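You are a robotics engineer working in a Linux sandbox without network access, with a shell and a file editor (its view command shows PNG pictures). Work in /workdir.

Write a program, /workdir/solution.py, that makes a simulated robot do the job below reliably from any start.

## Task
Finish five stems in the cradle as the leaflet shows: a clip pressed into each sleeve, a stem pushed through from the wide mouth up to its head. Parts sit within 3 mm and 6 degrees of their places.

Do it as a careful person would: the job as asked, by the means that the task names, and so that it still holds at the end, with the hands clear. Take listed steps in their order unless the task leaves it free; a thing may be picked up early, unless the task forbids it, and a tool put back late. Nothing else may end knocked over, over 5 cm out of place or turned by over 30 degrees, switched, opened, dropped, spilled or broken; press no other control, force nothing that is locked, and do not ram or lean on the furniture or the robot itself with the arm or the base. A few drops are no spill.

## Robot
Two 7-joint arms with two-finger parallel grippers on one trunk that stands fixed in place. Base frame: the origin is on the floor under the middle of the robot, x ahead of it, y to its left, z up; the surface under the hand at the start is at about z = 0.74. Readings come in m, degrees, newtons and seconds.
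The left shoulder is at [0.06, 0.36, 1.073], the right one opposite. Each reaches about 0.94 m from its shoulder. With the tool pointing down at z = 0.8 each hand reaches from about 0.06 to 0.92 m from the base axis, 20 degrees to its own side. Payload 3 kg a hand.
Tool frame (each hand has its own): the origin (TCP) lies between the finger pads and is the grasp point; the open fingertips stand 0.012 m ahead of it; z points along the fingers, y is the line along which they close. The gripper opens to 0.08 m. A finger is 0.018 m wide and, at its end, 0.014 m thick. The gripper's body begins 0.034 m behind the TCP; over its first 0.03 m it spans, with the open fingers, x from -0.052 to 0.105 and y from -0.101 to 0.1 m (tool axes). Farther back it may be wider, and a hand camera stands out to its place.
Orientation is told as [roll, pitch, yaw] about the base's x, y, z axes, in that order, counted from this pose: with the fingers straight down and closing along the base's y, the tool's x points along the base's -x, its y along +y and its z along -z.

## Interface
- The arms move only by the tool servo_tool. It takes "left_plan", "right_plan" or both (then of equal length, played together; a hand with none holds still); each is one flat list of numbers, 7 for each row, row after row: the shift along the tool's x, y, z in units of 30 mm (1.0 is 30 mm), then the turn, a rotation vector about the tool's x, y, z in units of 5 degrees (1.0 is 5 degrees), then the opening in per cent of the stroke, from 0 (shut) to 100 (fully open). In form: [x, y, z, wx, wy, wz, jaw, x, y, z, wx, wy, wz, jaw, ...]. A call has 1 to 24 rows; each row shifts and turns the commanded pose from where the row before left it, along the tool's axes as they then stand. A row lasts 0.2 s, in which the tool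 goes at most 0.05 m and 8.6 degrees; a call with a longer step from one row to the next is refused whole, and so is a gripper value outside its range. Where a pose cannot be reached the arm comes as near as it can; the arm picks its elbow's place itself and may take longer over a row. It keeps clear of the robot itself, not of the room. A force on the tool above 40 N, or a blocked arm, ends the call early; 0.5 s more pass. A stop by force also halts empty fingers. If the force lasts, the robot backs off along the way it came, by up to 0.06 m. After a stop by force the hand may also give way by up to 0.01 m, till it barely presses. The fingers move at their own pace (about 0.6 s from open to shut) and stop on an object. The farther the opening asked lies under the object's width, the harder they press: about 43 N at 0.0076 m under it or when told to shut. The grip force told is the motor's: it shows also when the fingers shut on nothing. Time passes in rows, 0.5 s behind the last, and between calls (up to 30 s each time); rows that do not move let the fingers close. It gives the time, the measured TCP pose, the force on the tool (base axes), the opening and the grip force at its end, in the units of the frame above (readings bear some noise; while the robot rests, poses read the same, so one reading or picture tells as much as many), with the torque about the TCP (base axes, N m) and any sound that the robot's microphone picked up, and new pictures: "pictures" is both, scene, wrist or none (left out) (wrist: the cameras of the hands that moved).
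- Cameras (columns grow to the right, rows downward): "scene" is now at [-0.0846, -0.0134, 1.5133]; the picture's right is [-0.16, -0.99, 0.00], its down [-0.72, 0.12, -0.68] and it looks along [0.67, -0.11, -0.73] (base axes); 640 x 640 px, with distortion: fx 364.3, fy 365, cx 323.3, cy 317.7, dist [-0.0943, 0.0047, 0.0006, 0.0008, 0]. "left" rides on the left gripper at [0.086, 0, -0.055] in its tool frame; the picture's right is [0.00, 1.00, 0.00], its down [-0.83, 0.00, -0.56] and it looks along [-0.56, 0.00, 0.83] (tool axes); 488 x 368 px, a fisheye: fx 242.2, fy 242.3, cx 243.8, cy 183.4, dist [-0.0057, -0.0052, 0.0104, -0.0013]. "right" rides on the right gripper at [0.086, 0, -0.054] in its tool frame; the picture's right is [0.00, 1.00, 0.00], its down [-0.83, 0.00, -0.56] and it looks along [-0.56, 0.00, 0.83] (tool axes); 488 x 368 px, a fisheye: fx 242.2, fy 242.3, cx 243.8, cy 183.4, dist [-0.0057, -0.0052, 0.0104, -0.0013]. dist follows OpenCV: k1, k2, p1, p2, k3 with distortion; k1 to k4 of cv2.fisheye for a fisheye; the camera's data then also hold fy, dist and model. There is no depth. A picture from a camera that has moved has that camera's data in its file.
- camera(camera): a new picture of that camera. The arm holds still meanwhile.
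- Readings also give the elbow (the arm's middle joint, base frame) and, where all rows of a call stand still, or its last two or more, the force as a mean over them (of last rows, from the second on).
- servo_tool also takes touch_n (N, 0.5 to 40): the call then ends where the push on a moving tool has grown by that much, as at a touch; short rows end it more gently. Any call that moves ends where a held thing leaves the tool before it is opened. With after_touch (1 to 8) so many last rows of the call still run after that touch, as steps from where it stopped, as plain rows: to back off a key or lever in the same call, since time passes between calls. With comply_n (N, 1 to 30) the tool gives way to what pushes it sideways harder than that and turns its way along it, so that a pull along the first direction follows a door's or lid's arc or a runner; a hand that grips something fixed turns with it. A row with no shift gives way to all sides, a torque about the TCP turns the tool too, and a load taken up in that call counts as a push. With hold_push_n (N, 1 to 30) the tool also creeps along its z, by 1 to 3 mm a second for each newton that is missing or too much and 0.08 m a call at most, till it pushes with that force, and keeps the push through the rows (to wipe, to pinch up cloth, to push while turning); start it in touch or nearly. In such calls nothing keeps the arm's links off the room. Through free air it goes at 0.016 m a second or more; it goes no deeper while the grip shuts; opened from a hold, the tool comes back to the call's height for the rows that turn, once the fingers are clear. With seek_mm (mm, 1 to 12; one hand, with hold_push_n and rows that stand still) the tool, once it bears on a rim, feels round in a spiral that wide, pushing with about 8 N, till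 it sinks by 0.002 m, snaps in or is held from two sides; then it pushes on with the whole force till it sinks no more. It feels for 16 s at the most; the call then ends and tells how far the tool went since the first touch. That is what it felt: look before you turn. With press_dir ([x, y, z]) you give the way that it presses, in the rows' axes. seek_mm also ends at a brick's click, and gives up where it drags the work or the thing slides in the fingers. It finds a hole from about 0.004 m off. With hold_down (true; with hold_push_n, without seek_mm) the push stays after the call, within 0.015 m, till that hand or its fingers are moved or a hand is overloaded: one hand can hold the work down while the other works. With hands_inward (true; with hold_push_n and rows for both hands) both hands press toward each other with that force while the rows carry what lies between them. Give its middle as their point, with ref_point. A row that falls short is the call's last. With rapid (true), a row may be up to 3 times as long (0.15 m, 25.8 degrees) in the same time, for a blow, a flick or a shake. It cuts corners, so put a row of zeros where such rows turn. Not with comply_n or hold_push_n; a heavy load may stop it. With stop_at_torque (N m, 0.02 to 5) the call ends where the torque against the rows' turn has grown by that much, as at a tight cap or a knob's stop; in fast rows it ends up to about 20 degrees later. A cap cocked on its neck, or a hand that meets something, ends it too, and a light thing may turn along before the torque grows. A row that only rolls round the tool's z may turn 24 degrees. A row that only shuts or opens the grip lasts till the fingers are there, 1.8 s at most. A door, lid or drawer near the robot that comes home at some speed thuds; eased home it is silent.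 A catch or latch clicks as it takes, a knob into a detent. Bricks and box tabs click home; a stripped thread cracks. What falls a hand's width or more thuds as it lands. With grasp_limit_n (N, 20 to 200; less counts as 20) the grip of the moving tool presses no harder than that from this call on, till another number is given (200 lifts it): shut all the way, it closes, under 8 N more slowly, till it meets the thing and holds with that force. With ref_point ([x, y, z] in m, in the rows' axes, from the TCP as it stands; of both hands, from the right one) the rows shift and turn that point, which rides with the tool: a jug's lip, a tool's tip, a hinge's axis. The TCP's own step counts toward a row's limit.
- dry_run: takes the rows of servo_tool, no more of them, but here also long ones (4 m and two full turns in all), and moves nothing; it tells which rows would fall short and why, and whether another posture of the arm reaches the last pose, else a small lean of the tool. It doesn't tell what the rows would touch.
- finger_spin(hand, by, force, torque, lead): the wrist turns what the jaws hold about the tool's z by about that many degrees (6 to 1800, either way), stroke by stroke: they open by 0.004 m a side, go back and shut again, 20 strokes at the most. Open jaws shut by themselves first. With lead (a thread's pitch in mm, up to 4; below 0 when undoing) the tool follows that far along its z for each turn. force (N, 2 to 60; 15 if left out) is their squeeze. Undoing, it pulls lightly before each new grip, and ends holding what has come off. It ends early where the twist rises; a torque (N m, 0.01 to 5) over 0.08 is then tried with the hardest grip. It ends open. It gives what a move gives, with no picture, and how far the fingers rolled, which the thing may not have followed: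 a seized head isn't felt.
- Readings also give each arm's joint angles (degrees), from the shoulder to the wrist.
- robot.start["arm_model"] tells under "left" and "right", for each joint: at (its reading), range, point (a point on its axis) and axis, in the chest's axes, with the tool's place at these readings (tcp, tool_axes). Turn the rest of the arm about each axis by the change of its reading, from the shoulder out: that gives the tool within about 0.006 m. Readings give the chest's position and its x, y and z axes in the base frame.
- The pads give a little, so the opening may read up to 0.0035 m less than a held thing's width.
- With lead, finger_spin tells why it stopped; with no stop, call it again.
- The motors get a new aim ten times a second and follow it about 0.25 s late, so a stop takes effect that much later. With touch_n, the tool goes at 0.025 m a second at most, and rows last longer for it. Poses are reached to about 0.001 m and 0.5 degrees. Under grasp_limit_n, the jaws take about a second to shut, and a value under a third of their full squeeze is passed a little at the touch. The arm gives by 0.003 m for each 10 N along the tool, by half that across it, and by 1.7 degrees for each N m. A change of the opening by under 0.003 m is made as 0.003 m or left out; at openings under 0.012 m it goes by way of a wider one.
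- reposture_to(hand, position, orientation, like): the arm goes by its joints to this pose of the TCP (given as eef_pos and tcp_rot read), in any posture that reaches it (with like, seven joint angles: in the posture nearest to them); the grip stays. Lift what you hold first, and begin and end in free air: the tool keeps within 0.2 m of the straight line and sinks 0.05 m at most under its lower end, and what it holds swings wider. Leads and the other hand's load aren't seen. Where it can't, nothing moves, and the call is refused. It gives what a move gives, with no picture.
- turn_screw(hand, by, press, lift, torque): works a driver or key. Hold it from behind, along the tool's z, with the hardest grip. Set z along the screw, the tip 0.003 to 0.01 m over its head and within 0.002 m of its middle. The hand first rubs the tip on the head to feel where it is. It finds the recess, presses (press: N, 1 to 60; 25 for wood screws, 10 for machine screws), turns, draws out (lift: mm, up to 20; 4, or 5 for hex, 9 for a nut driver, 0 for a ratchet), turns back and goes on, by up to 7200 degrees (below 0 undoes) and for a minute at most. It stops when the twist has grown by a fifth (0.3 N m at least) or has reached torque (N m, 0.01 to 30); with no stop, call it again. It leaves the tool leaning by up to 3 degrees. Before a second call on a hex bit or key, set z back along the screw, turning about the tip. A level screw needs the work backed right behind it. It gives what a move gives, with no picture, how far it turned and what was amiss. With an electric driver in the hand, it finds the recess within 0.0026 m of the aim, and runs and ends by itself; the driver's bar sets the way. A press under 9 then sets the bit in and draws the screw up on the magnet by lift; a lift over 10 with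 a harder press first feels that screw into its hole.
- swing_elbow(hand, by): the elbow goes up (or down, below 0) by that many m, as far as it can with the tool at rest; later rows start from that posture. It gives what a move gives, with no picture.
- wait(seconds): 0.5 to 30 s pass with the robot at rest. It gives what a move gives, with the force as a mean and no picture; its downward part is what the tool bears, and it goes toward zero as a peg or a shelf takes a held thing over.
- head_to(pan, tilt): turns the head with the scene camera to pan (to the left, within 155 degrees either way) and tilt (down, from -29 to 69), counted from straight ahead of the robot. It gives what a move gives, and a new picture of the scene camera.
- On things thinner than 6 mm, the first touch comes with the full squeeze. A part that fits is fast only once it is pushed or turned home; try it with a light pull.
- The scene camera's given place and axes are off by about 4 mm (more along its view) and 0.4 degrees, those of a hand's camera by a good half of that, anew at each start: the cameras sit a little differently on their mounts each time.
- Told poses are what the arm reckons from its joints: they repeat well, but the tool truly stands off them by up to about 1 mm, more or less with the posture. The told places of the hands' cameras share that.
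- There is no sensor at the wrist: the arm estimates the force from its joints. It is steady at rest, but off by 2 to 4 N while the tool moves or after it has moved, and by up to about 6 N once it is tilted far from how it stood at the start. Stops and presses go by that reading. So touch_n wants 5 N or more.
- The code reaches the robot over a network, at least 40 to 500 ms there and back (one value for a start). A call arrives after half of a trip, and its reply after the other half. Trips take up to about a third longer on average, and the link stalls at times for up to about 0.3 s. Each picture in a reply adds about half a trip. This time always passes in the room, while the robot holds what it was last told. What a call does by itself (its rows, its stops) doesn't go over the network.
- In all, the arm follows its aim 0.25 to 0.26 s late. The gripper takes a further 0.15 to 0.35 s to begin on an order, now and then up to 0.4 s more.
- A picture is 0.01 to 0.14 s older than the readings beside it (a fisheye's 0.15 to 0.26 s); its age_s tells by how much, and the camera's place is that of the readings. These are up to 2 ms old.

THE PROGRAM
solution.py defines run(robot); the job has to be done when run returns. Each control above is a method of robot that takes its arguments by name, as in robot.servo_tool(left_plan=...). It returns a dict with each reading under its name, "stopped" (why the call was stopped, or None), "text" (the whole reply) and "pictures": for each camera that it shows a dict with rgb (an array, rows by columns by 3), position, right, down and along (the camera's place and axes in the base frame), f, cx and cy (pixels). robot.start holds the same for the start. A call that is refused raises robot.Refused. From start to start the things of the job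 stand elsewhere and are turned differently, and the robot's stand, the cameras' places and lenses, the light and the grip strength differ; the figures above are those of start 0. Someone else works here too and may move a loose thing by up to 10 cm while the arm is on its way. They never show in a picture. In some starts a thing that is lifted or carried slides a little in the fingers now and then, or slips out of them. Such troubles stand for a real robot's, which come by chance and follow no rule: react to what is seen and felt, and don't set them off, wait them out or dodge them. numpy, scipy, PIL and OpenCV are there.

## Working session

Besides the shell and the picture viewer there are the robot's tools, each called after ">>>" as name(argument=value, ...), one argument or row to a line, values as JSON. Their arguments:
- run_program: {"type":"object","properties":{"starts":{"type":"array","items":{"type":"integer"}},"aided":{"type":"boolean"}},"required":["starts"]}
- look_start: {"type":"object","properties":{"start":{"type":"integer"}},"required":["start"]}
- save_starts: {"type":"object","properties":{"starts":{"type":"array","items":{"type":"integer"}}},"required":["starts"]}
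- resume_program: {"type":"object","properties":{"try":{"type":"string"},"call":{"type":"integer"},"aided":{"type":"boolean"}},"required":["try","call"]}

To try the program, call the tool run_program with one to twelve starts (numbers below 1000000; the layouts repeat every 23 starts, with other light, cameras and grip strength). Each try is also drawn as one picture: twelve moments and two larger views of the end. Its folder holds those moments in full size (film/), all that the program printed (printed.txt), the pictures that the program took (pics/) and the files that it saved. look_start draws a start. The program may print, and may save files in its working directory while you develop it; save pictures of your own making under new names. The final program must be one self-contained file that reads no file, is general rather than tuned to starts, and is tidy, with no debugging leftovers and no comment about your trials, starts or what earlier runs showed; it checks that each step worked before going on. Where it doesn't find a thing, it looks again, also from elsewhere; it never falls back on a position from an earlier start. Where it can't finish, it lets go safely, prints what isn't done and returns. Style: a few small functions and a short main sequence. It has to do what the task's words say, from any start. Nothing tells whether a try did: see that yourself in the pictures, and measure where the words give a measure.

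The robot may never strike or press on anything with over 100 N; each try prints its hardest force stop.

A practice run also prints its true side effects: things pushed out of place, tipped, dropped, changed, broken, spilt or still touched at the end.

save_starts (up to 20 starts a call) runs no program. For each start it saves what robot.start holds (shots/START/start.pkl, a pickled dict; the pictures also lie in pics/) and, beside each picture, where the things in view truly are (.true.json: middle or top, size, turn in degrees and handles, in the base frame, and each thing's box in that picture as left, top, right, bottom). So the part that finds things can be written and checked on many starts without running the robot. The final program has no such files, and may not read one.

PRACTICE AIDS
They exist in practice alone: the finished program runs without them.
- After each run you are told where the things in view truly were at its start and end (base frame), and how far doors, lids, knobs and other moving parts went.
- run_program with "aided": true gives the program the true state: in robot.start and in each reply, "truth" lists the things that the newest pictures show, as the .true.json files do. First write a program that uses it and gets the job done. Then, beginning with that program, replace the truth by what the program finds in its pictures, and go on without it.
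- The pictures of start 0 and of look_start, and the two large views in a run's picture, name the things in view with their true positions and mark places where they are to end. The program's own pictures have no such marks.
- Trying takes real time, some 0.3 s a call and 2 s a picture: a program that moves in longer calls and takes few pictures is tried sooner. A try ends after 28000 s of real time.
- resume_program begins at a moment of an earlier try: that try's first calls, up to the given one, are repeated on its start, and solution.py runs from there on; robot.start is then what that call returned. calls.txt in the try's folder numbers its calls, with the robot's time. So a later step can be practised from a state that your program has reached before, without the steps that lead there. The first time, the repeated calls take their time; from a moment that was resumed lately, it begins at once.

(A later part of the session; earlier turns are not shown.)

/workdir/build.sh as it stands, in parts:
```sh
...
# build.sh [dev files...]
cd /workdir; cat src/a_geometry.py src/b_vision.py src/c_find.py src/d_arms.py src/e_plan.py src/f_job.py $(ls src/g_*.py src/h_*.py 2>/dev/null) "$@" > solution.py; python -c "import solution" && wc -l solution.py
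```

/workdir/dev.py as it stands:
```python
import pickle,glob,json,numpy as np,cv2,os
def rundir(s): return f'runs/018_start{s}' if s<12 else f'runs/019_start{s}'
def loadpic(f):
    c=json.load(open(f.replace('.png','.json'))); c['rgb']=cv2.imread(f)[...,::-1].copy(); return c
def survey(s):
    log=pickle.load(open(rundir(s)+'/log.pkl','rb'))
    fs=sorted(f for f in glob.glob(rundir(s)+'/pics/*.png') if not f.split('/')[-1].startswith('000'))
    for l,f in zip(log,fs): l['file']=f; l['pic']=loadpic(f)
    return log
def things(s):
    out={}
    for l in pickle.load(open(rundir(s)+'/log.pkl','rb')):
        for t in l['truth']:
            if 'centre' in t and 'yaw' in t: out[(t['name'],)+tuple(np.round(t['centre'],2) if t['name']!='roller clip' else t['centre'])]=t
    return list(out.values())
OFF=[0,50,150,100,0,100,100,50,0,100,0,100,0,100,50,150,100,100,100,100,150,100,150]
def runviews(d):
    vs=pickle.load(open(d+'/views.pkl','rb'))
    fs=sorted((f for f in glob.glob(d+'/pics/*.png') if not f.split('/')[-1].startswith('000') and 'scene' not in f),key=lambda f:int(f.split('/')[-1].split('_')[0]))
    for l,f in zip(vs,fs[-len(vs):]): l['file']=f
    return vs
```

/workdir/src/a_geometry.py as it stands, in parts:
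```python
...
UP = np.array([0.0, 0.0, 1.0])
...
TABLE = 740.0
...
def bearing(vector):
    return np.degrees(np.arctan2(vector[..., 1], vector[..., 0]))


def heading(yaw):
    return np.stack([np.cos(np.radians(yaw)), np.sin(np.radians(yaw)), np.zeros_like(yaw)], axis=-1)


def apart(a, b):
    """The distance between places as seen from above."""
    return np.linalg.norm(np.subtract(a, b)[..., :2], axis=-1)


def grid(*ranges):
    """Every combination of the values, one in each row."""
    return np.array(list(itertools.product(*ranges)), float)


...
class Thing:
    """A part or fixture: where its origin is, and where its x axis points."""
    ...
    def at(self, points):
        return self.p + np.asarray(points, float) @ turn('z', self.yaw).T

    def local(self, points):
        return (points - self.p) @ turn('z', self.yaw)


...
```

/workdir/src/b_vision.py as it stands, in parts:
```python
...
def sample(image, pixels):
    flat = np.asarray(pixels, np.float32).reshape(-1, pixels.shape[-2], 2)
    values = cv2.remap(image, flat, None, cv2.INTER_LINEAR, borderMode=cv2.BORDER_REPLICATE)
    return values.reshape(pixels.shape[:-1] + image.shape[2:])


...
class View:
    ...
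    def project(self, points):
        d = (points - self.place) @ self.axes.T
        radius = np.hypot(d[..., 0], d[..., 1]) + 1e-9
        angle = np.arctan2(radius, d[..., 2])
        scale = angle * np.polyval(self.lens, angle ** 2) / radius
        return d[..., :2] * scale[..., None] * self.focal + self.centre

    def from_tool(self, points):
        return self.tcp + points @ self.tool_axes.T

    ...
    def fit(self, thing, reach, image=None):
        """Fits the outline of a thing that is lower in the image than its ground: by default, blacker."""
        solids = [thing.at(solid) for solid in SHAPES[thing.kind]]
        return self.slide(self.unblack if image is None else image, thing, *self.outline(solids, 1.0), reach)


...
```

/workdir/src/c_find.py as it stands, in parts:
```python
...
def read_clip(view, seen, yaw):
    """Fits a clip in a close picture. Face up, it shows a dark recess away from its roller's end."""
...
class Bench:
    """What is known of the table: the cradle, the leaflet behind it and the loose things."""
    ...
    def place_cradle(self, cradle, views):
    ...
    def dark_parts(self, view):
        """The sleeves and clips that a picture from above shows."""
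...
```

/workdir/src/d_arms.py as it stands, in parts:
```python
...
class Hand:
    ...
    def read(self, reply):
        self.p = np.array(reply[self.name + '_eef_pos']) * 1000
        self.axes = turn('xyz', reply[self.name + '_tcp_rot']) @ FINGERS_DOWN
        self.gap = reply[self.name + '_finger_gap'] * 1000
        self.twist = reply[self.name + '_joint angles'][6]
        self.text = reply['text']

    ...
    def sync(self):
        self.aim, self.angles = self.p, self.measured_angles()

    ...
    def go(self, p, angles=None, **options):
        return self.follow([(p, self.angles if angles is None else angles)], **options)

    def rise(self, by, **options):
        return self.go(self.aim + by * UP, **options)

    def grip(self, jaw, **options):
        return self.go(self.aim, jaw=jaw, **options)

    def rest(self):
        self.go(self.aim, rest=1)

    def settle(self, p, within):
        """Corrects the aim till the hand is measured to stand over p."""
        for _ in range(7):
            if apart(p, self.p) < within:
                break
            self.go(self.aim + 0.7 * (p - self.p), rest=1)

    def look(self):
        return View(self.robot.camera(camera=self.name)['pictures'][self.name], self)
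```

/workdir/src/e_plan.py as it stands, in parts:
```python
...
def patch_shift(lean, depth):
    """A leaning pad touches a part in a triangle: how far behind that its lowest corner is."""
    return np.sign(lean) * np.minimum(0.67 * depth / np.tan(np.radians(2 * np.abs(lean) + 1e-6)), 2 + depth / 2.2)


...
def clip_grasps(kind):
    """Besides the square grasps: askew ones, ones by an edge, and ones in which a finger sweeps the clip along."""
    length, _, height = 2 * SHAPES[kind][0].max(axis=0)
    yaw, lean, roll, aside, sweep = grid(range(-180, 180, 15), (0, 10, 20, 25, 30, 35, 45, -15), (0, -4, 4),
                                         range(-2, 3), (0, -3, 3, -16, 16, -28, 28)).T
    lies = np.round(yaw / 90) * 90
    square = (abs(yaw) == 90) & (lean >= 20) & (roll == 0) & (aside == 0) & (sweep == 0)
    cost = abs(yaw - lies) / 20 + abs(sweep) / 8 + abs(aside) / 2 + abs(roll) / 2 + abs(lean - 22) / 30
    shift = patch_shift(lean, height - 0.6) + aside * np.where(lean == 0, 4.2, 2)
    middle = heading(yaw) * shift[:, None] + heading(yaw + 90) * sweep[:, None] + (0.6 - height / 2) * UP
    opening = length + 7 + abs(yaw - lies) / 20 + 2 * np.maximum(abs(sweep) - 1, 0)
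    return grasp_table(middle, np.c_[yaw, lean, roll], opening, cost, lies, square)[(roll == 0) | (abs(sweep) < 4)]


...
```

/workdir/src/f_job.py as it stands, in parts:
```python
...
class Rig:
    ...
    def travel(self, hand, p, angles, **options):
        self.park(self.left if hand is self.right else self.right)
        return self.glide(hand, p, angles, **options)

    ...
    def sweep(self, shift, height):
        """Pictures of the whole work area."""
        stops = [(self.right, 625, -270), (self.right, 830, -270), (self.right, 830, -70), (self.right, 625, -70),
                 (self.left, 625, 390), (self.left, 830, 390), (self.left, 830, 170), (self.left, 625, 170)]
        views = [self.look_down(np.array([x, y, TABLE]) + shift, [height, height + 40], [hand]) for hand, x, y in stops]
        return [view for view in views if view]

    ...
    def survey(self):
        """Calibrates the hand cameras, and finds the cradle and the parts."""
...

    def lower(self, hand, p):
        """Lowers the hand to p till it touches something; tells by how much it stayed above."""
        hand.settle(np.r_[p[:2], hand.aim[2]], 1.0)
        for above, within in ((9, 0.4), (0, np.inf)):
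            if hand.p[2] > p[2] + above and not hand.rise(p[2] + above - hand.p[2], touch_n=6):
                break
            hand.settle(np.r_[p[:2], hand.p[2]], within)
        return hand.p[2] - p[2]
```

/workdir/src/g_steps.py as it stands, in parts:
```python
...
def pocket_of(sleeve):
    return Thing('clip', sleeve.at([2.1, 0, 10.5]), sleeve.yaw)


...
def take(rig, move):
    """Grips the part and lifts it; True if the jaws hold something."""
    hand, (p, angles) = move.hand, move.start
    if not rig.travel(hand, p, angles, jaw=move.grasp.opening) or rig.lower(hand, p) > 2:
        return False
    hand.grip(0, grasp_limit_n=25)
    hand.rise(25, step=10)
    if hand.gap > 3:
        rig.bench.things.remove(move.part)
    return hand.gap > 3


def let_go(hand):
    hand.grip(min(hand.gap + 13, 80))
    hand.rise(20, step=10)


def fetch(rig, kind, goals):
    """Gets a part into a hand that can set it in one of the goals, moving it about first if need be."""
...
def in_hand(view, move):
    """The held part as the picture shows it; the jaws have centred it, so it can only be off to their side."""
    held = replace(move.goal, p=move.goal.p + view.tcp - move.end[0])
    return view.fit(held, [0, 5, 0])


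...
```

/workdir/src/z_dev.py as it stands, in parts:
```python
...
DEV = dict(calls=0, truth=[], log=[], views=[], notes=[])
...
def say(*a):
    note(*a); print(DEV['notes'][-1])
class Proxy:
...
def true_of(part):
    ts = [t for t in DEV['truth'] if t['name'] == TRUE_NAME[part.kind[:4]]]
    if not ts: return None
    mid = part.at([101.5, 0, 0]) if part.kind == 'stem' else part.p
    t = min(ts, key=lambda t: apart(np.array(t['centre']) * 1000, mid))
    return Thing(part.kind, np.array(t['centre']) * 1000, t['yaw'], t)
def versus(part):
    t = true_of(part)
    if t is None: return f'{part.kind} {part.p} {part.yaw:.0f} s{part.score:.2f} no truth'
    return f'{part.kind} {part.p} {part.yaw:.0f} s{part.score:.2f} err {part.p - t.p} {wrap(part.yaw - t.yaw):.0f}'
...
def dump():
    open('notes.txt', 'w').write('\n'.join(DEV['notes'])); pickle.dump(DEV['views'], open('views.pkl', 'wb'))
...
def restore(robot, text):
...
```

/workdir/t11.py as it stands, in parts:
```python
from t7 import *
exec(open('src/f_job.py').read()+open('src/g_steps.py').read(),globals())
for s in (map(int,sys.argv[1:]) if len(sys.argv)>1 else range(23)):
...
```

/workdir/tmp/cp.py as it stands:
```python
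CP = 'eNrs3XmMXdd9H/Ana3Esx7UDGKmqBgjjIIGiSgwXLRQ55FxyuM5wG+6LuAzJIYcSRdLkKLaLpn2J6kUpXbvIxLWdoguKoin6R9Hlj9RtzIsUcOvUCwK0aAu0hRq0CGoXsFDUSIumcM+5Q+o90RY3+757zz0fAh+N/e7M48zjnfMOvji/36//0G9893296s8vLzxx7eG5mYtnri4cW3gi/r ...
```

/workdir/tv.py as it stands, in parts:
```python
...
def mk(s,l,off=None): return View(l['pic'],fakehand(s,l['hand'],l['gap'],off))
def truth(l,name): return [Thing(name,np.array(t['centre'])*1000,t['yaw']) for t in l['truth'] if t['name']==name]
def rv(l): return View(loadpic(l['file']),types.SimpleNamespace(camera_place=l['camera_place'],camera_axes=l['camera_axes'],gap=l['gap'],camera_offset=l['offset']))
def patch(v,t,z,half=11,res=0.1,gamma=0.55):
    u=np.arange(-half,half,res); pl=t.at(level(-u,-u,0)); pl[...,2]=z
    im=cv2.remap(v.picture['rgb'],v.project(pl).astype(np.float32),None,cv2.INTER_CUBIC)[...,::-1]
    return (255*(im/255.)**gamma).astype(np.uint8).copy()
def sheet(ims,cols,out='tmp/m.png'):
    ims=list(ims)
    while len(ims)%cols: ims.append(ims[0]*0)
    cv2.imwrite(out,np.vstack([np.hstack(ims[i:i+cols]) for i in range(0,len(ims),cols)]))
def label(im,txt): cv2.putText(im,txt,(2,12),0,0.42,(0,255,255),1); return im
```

View /workdir/tmp/m.png

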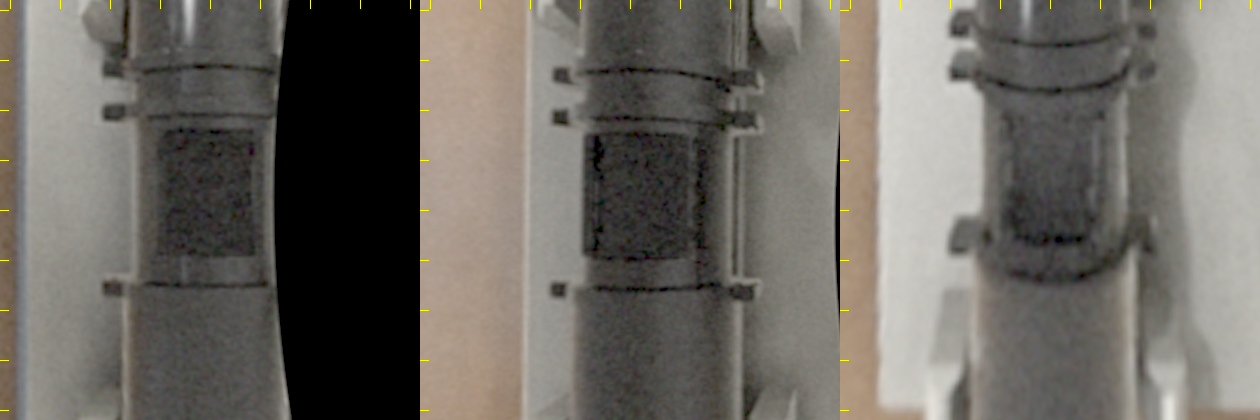

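```bash
cd /workdir && python - <<'EOF'
s=open('src/e_plan.py').read()
s=s.replace("""    shift = patch_shift(lean, height - 0.6) + aside * np.where(lean == 0, 4.2, 2)
    middle = heading(yaw) * shift[:, None] + heading(yaw + 90) * sweep[:, None] + (0.6 - height / 2) * UP
""","""    depth = height - np.where(square, 2.3, 1.0)
    shift = patch_shift(lean, depth) + aside * np.where(lean == 0, 4.2, 2)
    middle = heading(yaw) * shift[:, None] + heading(yaw + 90) * sweep[:, None] + np.outer(height / 2 - depth, UP)
""")
open('src/e_plan.py','w').write(s)
s=open('src/d_arms.py').read()
a=s.index('    def settle('); b=s.index('    def look(')
s=s[:a]+'''    def settle(self, p, within):
        """Moves to p nearby, and corrects the aim till the hand is measured to stand there."""
        if np.linalg.norm(p - self.p) > 2:
            self.go(p, rest=1)
        for _ in range(5):
            if np.abs(p - self.p).max() > within:
                self.go(self.aim + 0.7 * (p - self.p), rest=1)

'''+s[b:]
open('src/d_arms.py','w').write(s)
s=open('src/f_job.py').read()
a=s.index('    def lower(')
s=s[:a]+'''    def lower(self, hand, p):
        """Lowers the hand to p; False if it touched something on the way."""
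        hand.settle(np.r_[p[:2], hand.p[2]], 0.9)
        for height in (p[2] + 9, p[2]):
            if hand.p[2] > height + 1 and not hand.rise(height - hand.p[2], touch_n=6):
                return hand.p[2] < p[2] + 2
            hand.settle(np.r_[p[:2], min(height, hand.p[2] + 2)], 0.6)
        return True
'''
open('src/f_job.py','w').write(s)
s=open('src/g_steps.py').read()
s=s.replace("or rig.lower(hand, p) > 2:","or not rig.lower(hand, p):").replace("sleeve.at([2.1, 0, 10.5])","sleeve.at([1.8, 0, 10.5])")
open('src/g_steps.py','w').write(s)
EOF
cat > src/x3.py <<'EOF'

def run(robot):
    robot = Proxy(robot)
    try:
        rig = restore(robot, CP); B = rig.bench
        for k in rig.hands: k.read(robot.start); k.sync()
        pockets = [pocket_of(s) for s in sorted(B.seated, key=lambda s: -s.p[0])]
        for errs in ([(e, 0) for e in (3, 2, 1.3, .6, 0)], [(-e, 0) for e in (3, 2, 1.3, .6, 0)], [(0, e) for e in (2.5, 1.8, 1.2, .6, 0)], [(0, -e) for e in (2.5, 1.8, 1.2, .6, 0)], 'seek'):
            move = fetch(rig, 'clip', pockets); pockets.remove(move.goal)
            hand, (p, angles) = move.hand, move.end
            hand.grip(0, grasp_limit_n=200)
            hover = p + heading(angles[0]) * (22 - 29 * np.tan(np.radians(53 - angles[1])))
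            rig.travel(hand, hover, angles); hover = hand.aim; hand.rest(); view = hand.look()
            sleeve = min(rig.bench.seated, key=lambda sleeve: apart(sleeve.p, move.goal.p))
            pocket, held = pocket_of(view.fit(sleeve, [3, 3, 2])), in_hand(view, move)
            q = view.tcp + pocket.p - held.p; down = -UP + 0.3 * heading(bearing(hand.shoulder - q))
            say(hand.name, angles, pocket.p, versus(held))
            for e in ([(1.8, 1.8)] if errs == 'seek' else errs):
                t = q + pocket.at([*e, 0]) - pocket.p
                hand.settle(t + 2.5 * UP, 0.45); hand.rise(-3, rest=1); out = [str(pocket.local(pocket.p + hand.p - q))]
                if errs == 'seek':
                    hand.go(hand.aim, rest=1, hold_push_n=18, seek_mm=4, press_dir=(hand.axes.T @ -UP).tolist()); say(hand.text[:330]); out.append(str(pocket.local(pocket.p + hand.p - q))); snap = 'snap' in hand.text
                else:
                  for d in (3, 4, 3):
                    hand.go(hand.aim + d * down, step=1.5, rest=1); snap = 'snap' in hand.text
                    out.append(str(pocket.local(pocket.p + hand.p - q)) + DEV['notes'][-1].split('F')[1].split('gap')[0])
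                    if snap: break
                say(e, 'SNAP' * snap, *out)
                if snap: break
                hand.go(t + 2.5 * UP, step=3, rest=1)
            let_go(hand); hand.rest(); hand.look(); t = true_of(pocket); say('  end', t and (t.p, t.yaw))
    finally:
        dump()
EOF
./build.sh src/z_dev.py tmp/cp.py src/x3.py
```

```text
1040 solution.py
```

>>> resume_program(
  try="runs/022_start3",
  call=210,
  aided=true,
)

```text
start 3: the program ran to its end; ended at 843 s after 272 calls; force stops 0; side effects: none; picture: runs/025_start3/film.png
truly, at the start (base frame, m): bare sleeve middle [0.741, 0.37, 0.748], turned -170.0 degrees; bare stem middle [0.741, -0.073, 0.755], turned -9.0 degrees; bare sleeve middle [0.606, 0.259, 0.748], turned 20.0 degrees; bare stem middle [0.733, -0.108, 0.755], turned -11.0 degrees; bare sleeve middle [0.669, 0.428, 0.748], turned -99.0 degrees; bare stem middle [0.726, -0.143, 0.755], turned -12.0 degrees; bare sleeve middle [0.652, 0.321, 0.748], turned 165.0 degrees; bare stem middle [0.719, -0.178, 0.755], turned -13.0 degrees; bare sleeve middle [0.79, 0.259, 0.748], turned 165.0 degrees; bare stem middle [0.712, -0.213, 0.755], turned -15.0 degrees; tied white cord middle [0.57, -0.086, 0.745]; tied white cord middle [0.562, -0.121, 0.744]; tied white cord middle [0.577, -0.055, 0.745]; tied white cord middle [0.554, -0.155, 0.743]; tied white cord middle [0.547, -0.186, 0.742]; clip bar middle [0.597, 0.083, 0.746], turned -90.0 degrees
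truly, at the end (base frame, m): bare sleeve middle [0.725, 0.034, 0.776], turned 90.0 degrees; bare stem middle [0.74, -0.073, 0.755], turned -9.0 degrees; bare sleeve middle [0.68, 0.033, 0.776], turned 90.0 degrees; bare stem middle [0.734, -0.107, 0.755], turned -10.0 degrees; bare sleeve middle [0.768, 0.034, 0.777], turned 90.0 degrees; bare stem middle [0.726, -0.143, 0.755], turned -12.0 degrees; bare sleeve middle [0.86, 0.034, 0.776], turned 90.0 degrees; bare stem middle [0.719, -0.178, 0.755], turned -13.0 degrees; bare sleeve middle [0.815, 0.034, 0.776], turned 90.0 degrees; bare stem middle [0.712, -0.213, 0.755], turned -15.0 degrees; roller clip middle [0.86, 0.036, 0.785], turned 90.0 degrees; roller clip middle [0.744, 0.024, 0.767], turned 45.0 degrees; roller clip middle [0.725, 0.036, 0.784], turned 89.0 degrees; roller clip middle [0.676, 0.039, 0.787], turned 90.0 degrees; clip bar middle [0.597, 0.083, 0.746], turned -90.0 degrees; tied white cord middle [0.579, -0.063, 0.745]
truly, parts that move: flat brown box lid flap turns from 90 (shut) to 0 (open) degrees: 0 at the start, 0 to 0 on the way, 0 at the end; white tip turns from 0 (shut) to 90 (open) degrees: 4 at the start, 4 to 4 on the way, 4 at the end; white tip turns from 0 (shut) to 90 (open) degrees: -7 at the start, -7 to -7 on the way, -7 at the end; white tip turns from 0 (shut) to 90 (open) degrees: 3 at the start, 3 to 3 on the way, 3 at the end; white tip turns from 0 (shut) to 90 (open) degrees: 4 at the start, 4 to 4 on the way, 4 at the end
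302] left [180.  20.   0.] [812.4  36.2 785.5] clip [809.4  36.1 800.9] 90 s0.56 err [-1.6  0.1 -0.1] 1
[309] (-3, 0)  [-3.1 -0.4  0.6] [-2.8  0.2  0.5] [ 0.2 -0.5  6.6]  [-2.3  0.9 -0.5] [-1.1  0.1  9.7]  [-2.4  1.4 -0.8] [-1.5  0.6 13.3] 
[318] (-2, 0)  [-1.9 -0.1  0.1] [-1.8  0.7 -0.4] [0.1 1.2 7.4]  [-1.5  1.1 -0.8] [-1.3  0.9 12.1]  [-1.7  1.2 -0.7] [-0.4  1.2 14.4] 
[328] (-1.3, 0)  [-1.3 -0.3  0.1] [-1.5  1.1 -0.5] [-0.8  1.2  5.9]  [-1.1  1.1 -0.6] [-1.5  0.4 11.2]  [-1.1  1.3 -0.7] [-0.9  0.7 14.6] 
[336] (-0.6, 0)  [-1.   0.7  0.5] [-0.6  1.  -0.6] [-1.3  1.1  5.1]  [-0.9  1.4 -0.6] [-1.6  0.2  9. ]  [-0.9  1.7 -0.7] [-2.   1.2 13.1] 
[343] (0, 0)  [-0.1 -0.2  0.1] [-0.4  0.5 -0.7] [-0.8  0.3  4.9]  [-0.5  1.  -0.9] [-0.8  0.2 10.1]  [-0.2  1.4 -0.7] [-1.   0.5 13.2] 
[348]   end (array([813.,  36., 786.]), 90.0)
[364] left [180.  20.   0.] [767.6  35.4 785.5] clip [764.3  35.5 803.2] 90 s0.65 err [-0.7  0.5  0.2] -1
[373] (0, 2.5)  [0.2 3.  0.5] [-0.   3.3 -0.3] [-2.  -0.1  7.1]  [ 0.4  3.6 -0.9] [-2.1  0.3 11. ]  [-0.4  4.3 -1.4] [-1.7  0.4 13.5] 
[384] (0, 1.8)  [-0.3  1.9 -0.4] [-0.5  2.9 -1. ] [-0.9  1.6  3.7]  [-0.3  3.3 -1.3] [-1.6  1.4  8.5]  [-0.4  3.8 -1.6] [-1.   1.6 10.9] 
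[393] (0, 1.2)  [-0.5  0.9  2.2] [-0.1  0.8  1.8] [-1.9  1.1  7.3]  [-0.4  1.7  0.7] [-1.4  0.9 13.2]  [-0.3  2.1  0.5] [-1.6  0.3 16. ] 
[401] (0, 0.6)  [-0.5  0.3  2.1] [-0.3  0.8  1.7] [-1.1 -0.1  7.5]  [-0.3  1.5  0.9] [-0.7  0.3 11.6]  [-0.7  1.7  0.7] [-1.4  1.  16.4] 
[411] (0, 0)  [-0.6 -0.8  2.2] [-0.3  0.   1.5] [-1.4 -0.1  8.1]  [-0.1  0.8  1.1] [-1.   0.4 12.3]  [-0.3  1.1  0.9] [-1.7  1.5 16.8] 
[416]   end (array([744.,  24., 767.]), 45.0)
[438] left [180.  20.   0.] [722.9  36.1 785.5] clip [717.1  33.7 805.5] 90 s0.75 err [-0.9 -0.3 -0.5] 1
[446] (0, -2.5) SNAP [-0.3 -2.9  0. ] [-0.5 -2.6 -0.2] [-1.4 -0.1  4.9]  [-0.4 -1.8 -0.4] [-0.8 -0.2 10.7]  [-0.7 -1.8 -0.8] [-0.1 -1.7 12.9] 
[450]   end (array([725.,  36., 784.]), 89.0)
[469] left [ 0. 20.  0.] [679.1  35.6 785.5] clip [680.2  33.  805.9] 90 s0.82 err [ 0.2  0.  -1.1] 0
[477] t: 835.5
left_eef_pos: [0.6765, 0.0374, 0.7994]
left_tcp_rot: [-0.4, 19.6, -0.5]
left_contact_force: [2.5, -12.0, 6.6]
left_mean force: [2.02, -0.79, 6.69]
left_ft_torque: [-0.26, 0.06, 0.13]
left_finger_gap: 0.0105
left_grip_force: 21.4
left_joint angles: [22.7, 57.8, 4.1, 67.0, 5.3, 73.1, 22.7]
left_elbow: [0.345, 0.234, 1.172
[477] (1.8, 1.8)  [1.7 1.5 0.2] [ 1.8  0.6 -0.2]
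[482]   end (array([676.,  39., 787.]), 90.0)
```

```bash
cd /workdir && head -8 runs/025_start3/printed.txt | cut -c1-200; grep -A0 "^\[477\] l" runs/025_start3/notes.txt | cut -c1-600;  grep "##" runs/025_start3/notes.txt | cut -c1-150; cat > t13.py <<'EOF'
from tv import *
import sys
ims=[]
for l in runviews(sys.argv[1]):
    if l['tag'] or l['gap']>40: continue
    v=rv(l); px=v.project(v.from_tool(np.array([[0,0,18.]])))[0].astype(int)
    im=v.picture['rgb'][px[1]-50:px[1]+50,px[0]-50:px[0]+50,::-1]
    ims.append(label(cv2.resize((255*(im/255.)**0.5).astype(np.uint8),None,fx=3,fy=3,interpolation=cv2.INTER_CUBIC),str(l['call'])))
sheet(ims,4)
EOF
python t13.py runs/025_start3
```

```text
[243] left [180.  25.   0.] [858.1  35.  785.5] clip [852.6  34.9 802.6] 90 s0.65 err [-1.4 -0.1 -0.4] 0
[251] (3, 0)  [3.3 0.3 0.5] [3.2 0.6 0.1] [-0.6  1.2  4. ]  [ 3.5  0.6 -0.2] [-0.5  1.1  8.3]  [ 3.4  1.2 -0.7] [-0.7  1.  11.8] 
[257] (2, 0)  [ 2.1 -0.4  0.1] [ 1.8  0.3 -0.3] [-0.9  0.5  6.4]  [ 2.1  0.2 -0.6] [-0.6 -0.4 11.2]  [ 2.2  0.3 -0.6] [-0.2  0.  14.7] 
[265] (1.3, 0)  [ 1.3 -0.   0.2] [ 1.   0.9 -0.8] [-2.3  0.9  5.1]  [ 1.1  1.  -0.9] [-1.9  1.1 11.4]  [ 1.1  1.6 -1.1] [-1.6  1.  14.2] 
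[271] (0.6, 0)  [ 1.1  0.1 -0.2] [ 0.8  0.8 -0.5] [-1.   1.7  4.5]  [ 0.7  1.5 -0.9] [-0.3  1.3 10.3]  [ 0.8  1.9 -1. ] [-0.4  0.6 13.4] 
[278] (0, 0)  [-0.2  0.2 -0.3] [-0.3  0.5 -0.8] [-1.2  0.8  4.6]  [-0.2  1.4 -0.9] [-0.9  0.2 10.9]  [-0.2  1.9 -1.2] [-0.5  0.7 14.3] 
[283]   end (array([860.,  36., 785.]), 90.0)
[302] left [180.  20.   0.] [812.4  36.2 785.5] clip [809.4  36.1 800.9] 90 s0.56 err [-1.6  0.1 -0.1] 1
[477] l 2 [676.5  37.4 799.4] [-0.4 19.6 -0.5] F [  2.5 -12.    6.6] gap 10.5 {'hold_push_n': 18, 'seek_mm': 4, 'press_dir': [-0.34202014332566866, -0.004920196575086891, 0.9396797397119677]}  
[214] ## inspect clip face down [736.5 126.6 750.5] -14 s0.54 err [-0.5 -0.4  0.5] -2 left 8s
[214] ## plan 1.3 left [90. 20.  0.] o19 -> clip face down [570.  233.  742.5] 90 0s
[220] ## take True gap 10.5 19s
[234] ## inspect clip [568.8 233.6 742.5] 92 s0.61 err [-1.2 -0.4  0.5] 2 left 9s
[234] ## plan 0.1 left [90. 25.  0.] o19 -> GOAL [860.   34.8 785.5] 90 0s
[239] ## take True gap 10.5 11s
[243] ## in_hand clip [852.6  34.9 802.6] 90 s0.65 err [-1.4 -0.1 -0.4] 0 shift [ 0.  -1.3  0. ] 0s
[287] ## inspect clip [807.1  94.5 750.5] 154 s0.53 err [-0.9  0.5  0.5] 3 left 8s
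[287] ## plan 3.1 left [90. 20.  0.] o19 -> GOAL [815.   34.8 785.5] 90 0s
[298] ## take True gap 10.5 24s
[302] ## in_hand clip [809.4  36.1 800.9] 90 s0.56 err [-1.6  0.1 -0.1] 1 shift [-0.   0.2  0. ] 0s
[352] ## inspect clip [634.7 209.6 742.5] -71 s0.51 err [-1.3 -0.4  0.5] -3 left 12s
[352] ## plan 0.5 left [90. 20.  0.] o19 -> GOAL [770.   34.8 785.5] 90 0s
[359] ## take True gap 10.5 21s
[364] ## in_hand clip [764.3  35.5 803.2] 90 s0.65 err [-0.7  0.5  0.2] -1 shift [-0.   0.5  0. ] 0s
[420] ## inspect clip [553.8 -69.1 742.5] -77 s0.61 err [-1.2 -0.1  0.5] 3 left 11s
[420] ## plan 0.1 left [90. 20.  0.] o19 -> GOAL [725.   34.8 785.5] 90 0s
[433] ## take True gap 10.5 32s
[438] ## in_hand clip [717.1  33.7 805.5] 90 s0.75 err [-0.9 -0.3 -0.5] 1 shift [0.  0.8 0. ] 0s
[454] ## inspect clip [605.1 -64.3 742.5] 151 s0.56 err [-0.9 -0.3  0.5] 2 left 11s
[454] ## plan 0.5 left [-90.  20.   0.] o19 -> GOAL [680.   34.8 785.5] 90 0s
[465] ## take True gap 10.5 35s
[469] ## in_hand clip [680.2  33.  805.9] 90 s0.82 err [ 0.2  0.  -1.1] 0 shift [ 0.  -0.1  0. ] 0s
```

View /workdir/tmp/m.png

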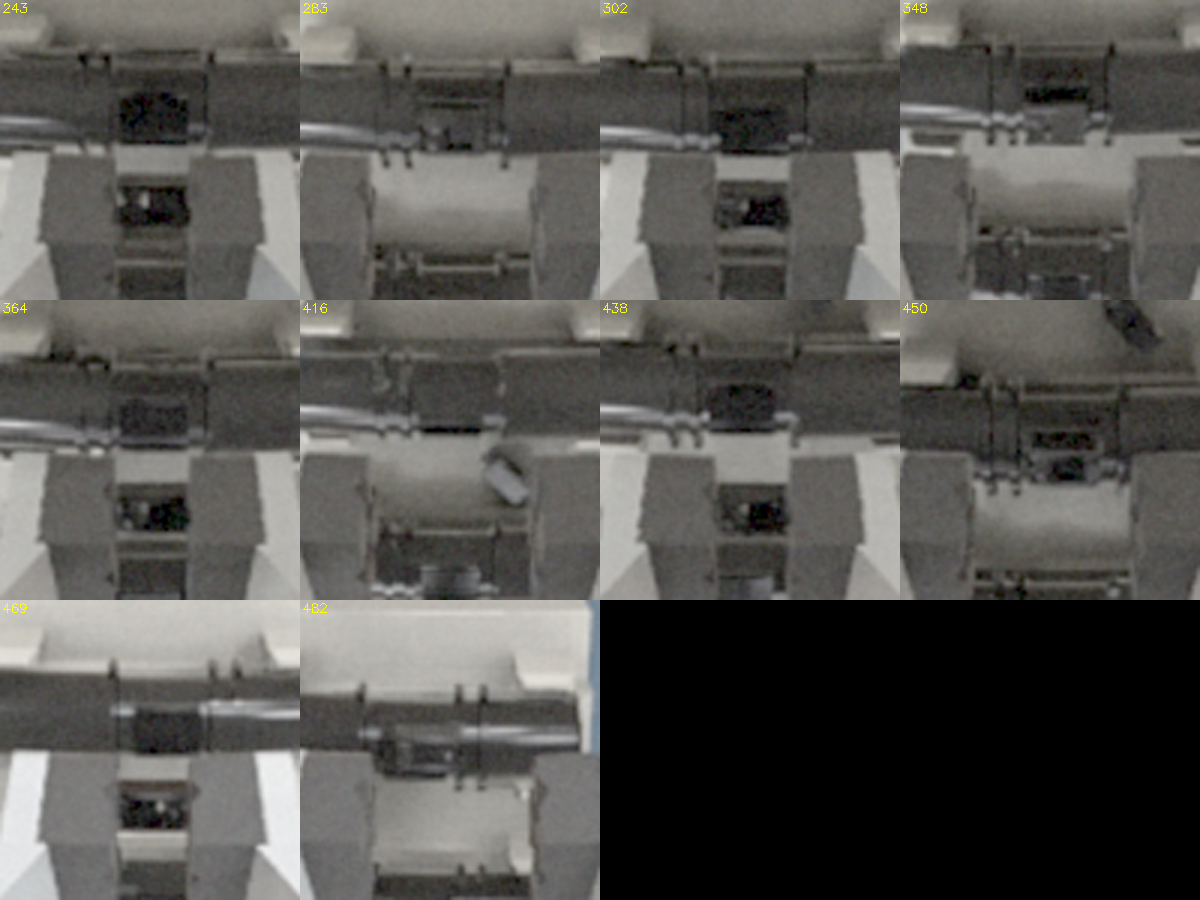

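```bash
cd /workdir && python - <<'EOF'
from tv import *
vs=runviews('runs/022_start3'); ims=[]
for c in (4,14,372,30):
    l=[l for l in vs if l['call']==c][0]; im=cv2.imread(l['file']); ims.append(cv2.resize((255*(im/255.)**0.7).astype(np.uint8),None,fx=1.3,fy=1.3,interpolation=cv2.INTER_CUBIC))
    for t in l['truth']:
        if t['name'] in('stem rest',) or 'cradle' in t['name']: print(t)
sheet(ims,2)
EOF
```

```text
(no output)
```

View /workdir/tmp/m.png

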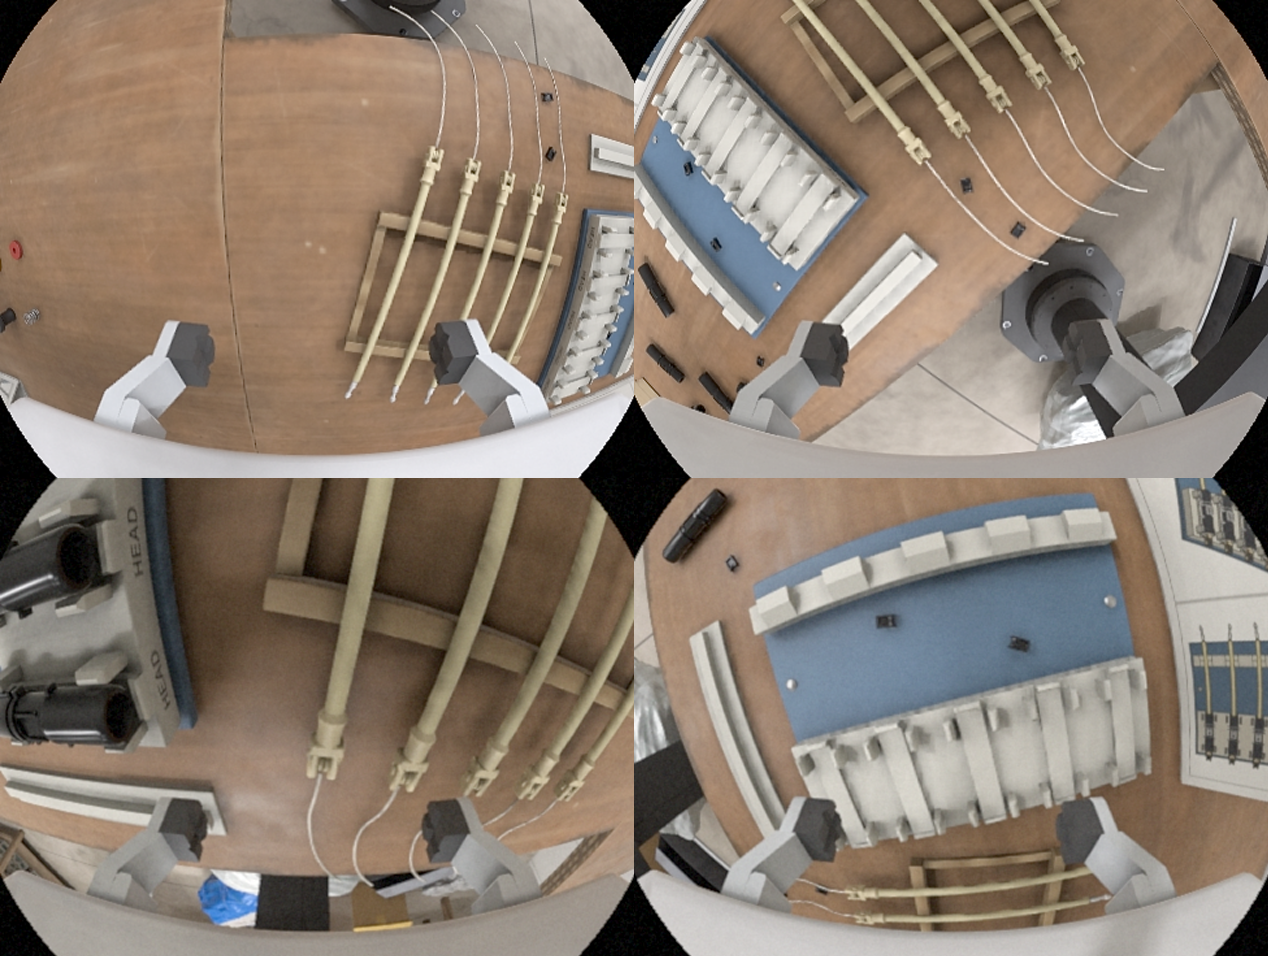

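```bash
cd /workdir && cat > t14.py <<'EOF'
from tv import *
import sys
def feats(v,c):
    inner=c.at(grid((-4,-2,0,2,4),(-2,0,2),[2])); ring=c.at(np.c_[heading(np.arange(0,360,22.5))[:,:2]*[9.5,7.5],np.zeros(16)-2])
    li,wi=[np.median(sample(im,v.project(inner))) for im in (v.light,v.warmth)]
    lr,wr=[sample(im,v.project(ring)) for im in (v.unblack,v.warmth)]
    ui=np.median(sample(v.unblack,v.project(inner)))
    return wi,np.median(wr),np.sort(lr)[3]-ui,np.median(lr)-ui
for d in sys.argv[1:]:
    s=int(d.split('start')[1])%23; B=Bench(); B.place_cradle(Thing('cradle',np.array([770,-67+OFF[s],740.]),0),[mk(s,survey(s)[0])]); B.leaflet[:]=TABLE
    for l in runviews(d):
        if l['tag']!='clip' or l['call']>440 and '022' in d: continue
        v=rv(l)
        if v.place[2]>900: continue
        for c in B.dark_parts(v):
            if c.kind!='clip' or apart(c.p,v.place)>50: continue
            r=read_clip(v,c,0); T=[t for t in truth(l,'roller clip') if apart(t.p,r.p)<5]
            print(d[5:],l['call'],'TRUE ' if T else 'false',r.kind,r.p,'s %.2f %.2f'%(c.score,r.score),'w %.2f ring %.2f dl %.2f %.2f'%feats(v,r))
EOF
python t14.py runs/020_start0 runs/020_start14 runs/022_start3 runs/025_start3; python - <<'EOF'
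import sys; sys.path.insert(0,'/workdir')
from tv import *
l=[l for l in runviews('runs/025_start3') if l['call']==214][0]; v=rv(l); t=truth(l,'roller clip'); t=min(t,key=lambda t:apart(t.p,v.place))
ims=[patch(v,t,753)]
l=[l for l in runviews('runs/025_start3') if l['call']==234][0]; v=rv(l); t=truth(l,'roller clip'); t=min(t,key=lambda t:apart(t.p,v.place))
sheet(ims+[patch(v,t,745)],2)
EOF
```

```text
020_start0 34 TRUE  clip [ 651.3 -138.6  742.5] s 0.67 0.63 w 0.11 ring 0.69 dl 1.14 1.23
020_start0 46 TRUE  clip [643.7 -53.4 742.5] s 0.49 0.48 w 0.12 ring 0.67 dl 0.91 1.15
020_start14 34 TRUE  clip [ 756.  -121.3  742.5] s 0.68 0.51 w 0.16 ring 0.69 dl 1.18 1.27
020_start14 39 TRUE  clip [880.3 -91.  742.5] s 0.63 0.66 w 0.13 ring 0.72 dl 1.07 1.13
020_start14 43 TRUE  clip [ 697.7 -118.6  742.5] s 0.65 0.50 w 0.13 ring 0.65 dl 1.00 1.06
020_start14 47 TRUE  clip [574.5 193.4 742.5] s 0.61 0.56 w 0.14 ring 0.67 dl 1.02 1.17
020_start14 51 TRUE  clip face down [623.8  51.1 742.5] s 0.50 0.58 w 0.12 ring 0.69 dl 1.07 1.17
022_start3 214 TRUE  clip [605.  -64.2 742.5] s 0.60 0.50 w 0.09 ring 0.64 dl 1.23 1.34
022_start3 251 TRUE  clip [634.7 209.6 742.5] s 0.60 0.58 w 0.07 ring 0.62 dl 0.97 1.17
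022_start3 281 TRUE  clip [807.1  94.6 750.5] s 0.56 0.53 w 0.06 ring -0.36 dl 1.03 1.25
022_start3 299 TRUE  clip [588.6 233.4 742.5] s 0.65 0.62 w 0.04 ring 0.55 dl 1.17 1.22
022_start3 338 TRUE  clip [553.6 -68.8 742.5] s 0.66 0.65 w 0.05 ring 0.62 dl 1.08 1.16
022_start3 372 false clip on its side [708.9 -58.8 743.8] s 0.25 0.56 w 0.61 ring 0.54 dl 0.58 0.80
022_start3 381 false clip [713.  -57.  742.5] s 0.39 0.42 w 0.55 ring 0.57 dl 0.51 0.78
022_start3 388 false clip [714.1 -57.5 742.5] s 0.35 0.43 w 0.57 ring 0.57 dl 0.20 0.67
022_start3 394 false clip [713.  -57.4 742.5] s 0.36 0.36 w 0.58 ring 0.51 dl 0.57 0.86
022_start3 401 false clip [713.  -57.4 742.5] s 0.31 0.34 w 0.59 ring 0.51 dl 0.45 0.75
022_start3 407 false clip on its side [710.3 -58.5 743.8] s 0.38 0.39 w 0.55 ring 0.53 dl 0.51 0.92
022_start3 412 false clip [714.3 -55.5 742.5] s 0.33 0.42 w 0.55 ring 0.53 dl 0.15 0.68
022_start3 420 false clip [713.3 -57.1 742.5] s 0.54 0.52 w 0.51 ring 0.48 dl 0.47 0.76
022_start3 425 false clip [713.7 -57.5 742.5] s 0.43 0.48 w 0.57 ring 0.54 dl 0.28 0.66
022_start3 432 false clip [711.1 -58.8 742.5] s 0.39 0.47 w 0.58 ring 0.51 dl 0.73 0.93
025_start3 214 TRUE  clip [736.6 126.5 750.5] s 0.47 0.60 w 0.07 ring -0.34 dl 0.98 1.11
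025_start3 234 TRUE  clip [568.8 233.6 742.5] s 0.69 0.61 w 0.05 ring 0.58 dl 1.27 1.43
025_start3 287 TRUE  clip [807.1  94.4 750.5] s 0.57 0.54 w 0.05 ring -0.36 dl 1.06 1.31
025_start3 352 TRUE  clip [634.7 209.6 742.5] s 0.62 0.54 w 0.11 ring 0.63 dl 1.04 1.21
025_start3 420 TRUE  clip [553.8 -68.9 742.5] s 0.65 0.66 w 0.07 ring 0.63 dl 1.07 1.16
025_start3 454 TRUE  clip [605.1 -64.3 742.5] s 0.64 0.57 w 0.07 ring 0.64 dl 1.22 1.29
```

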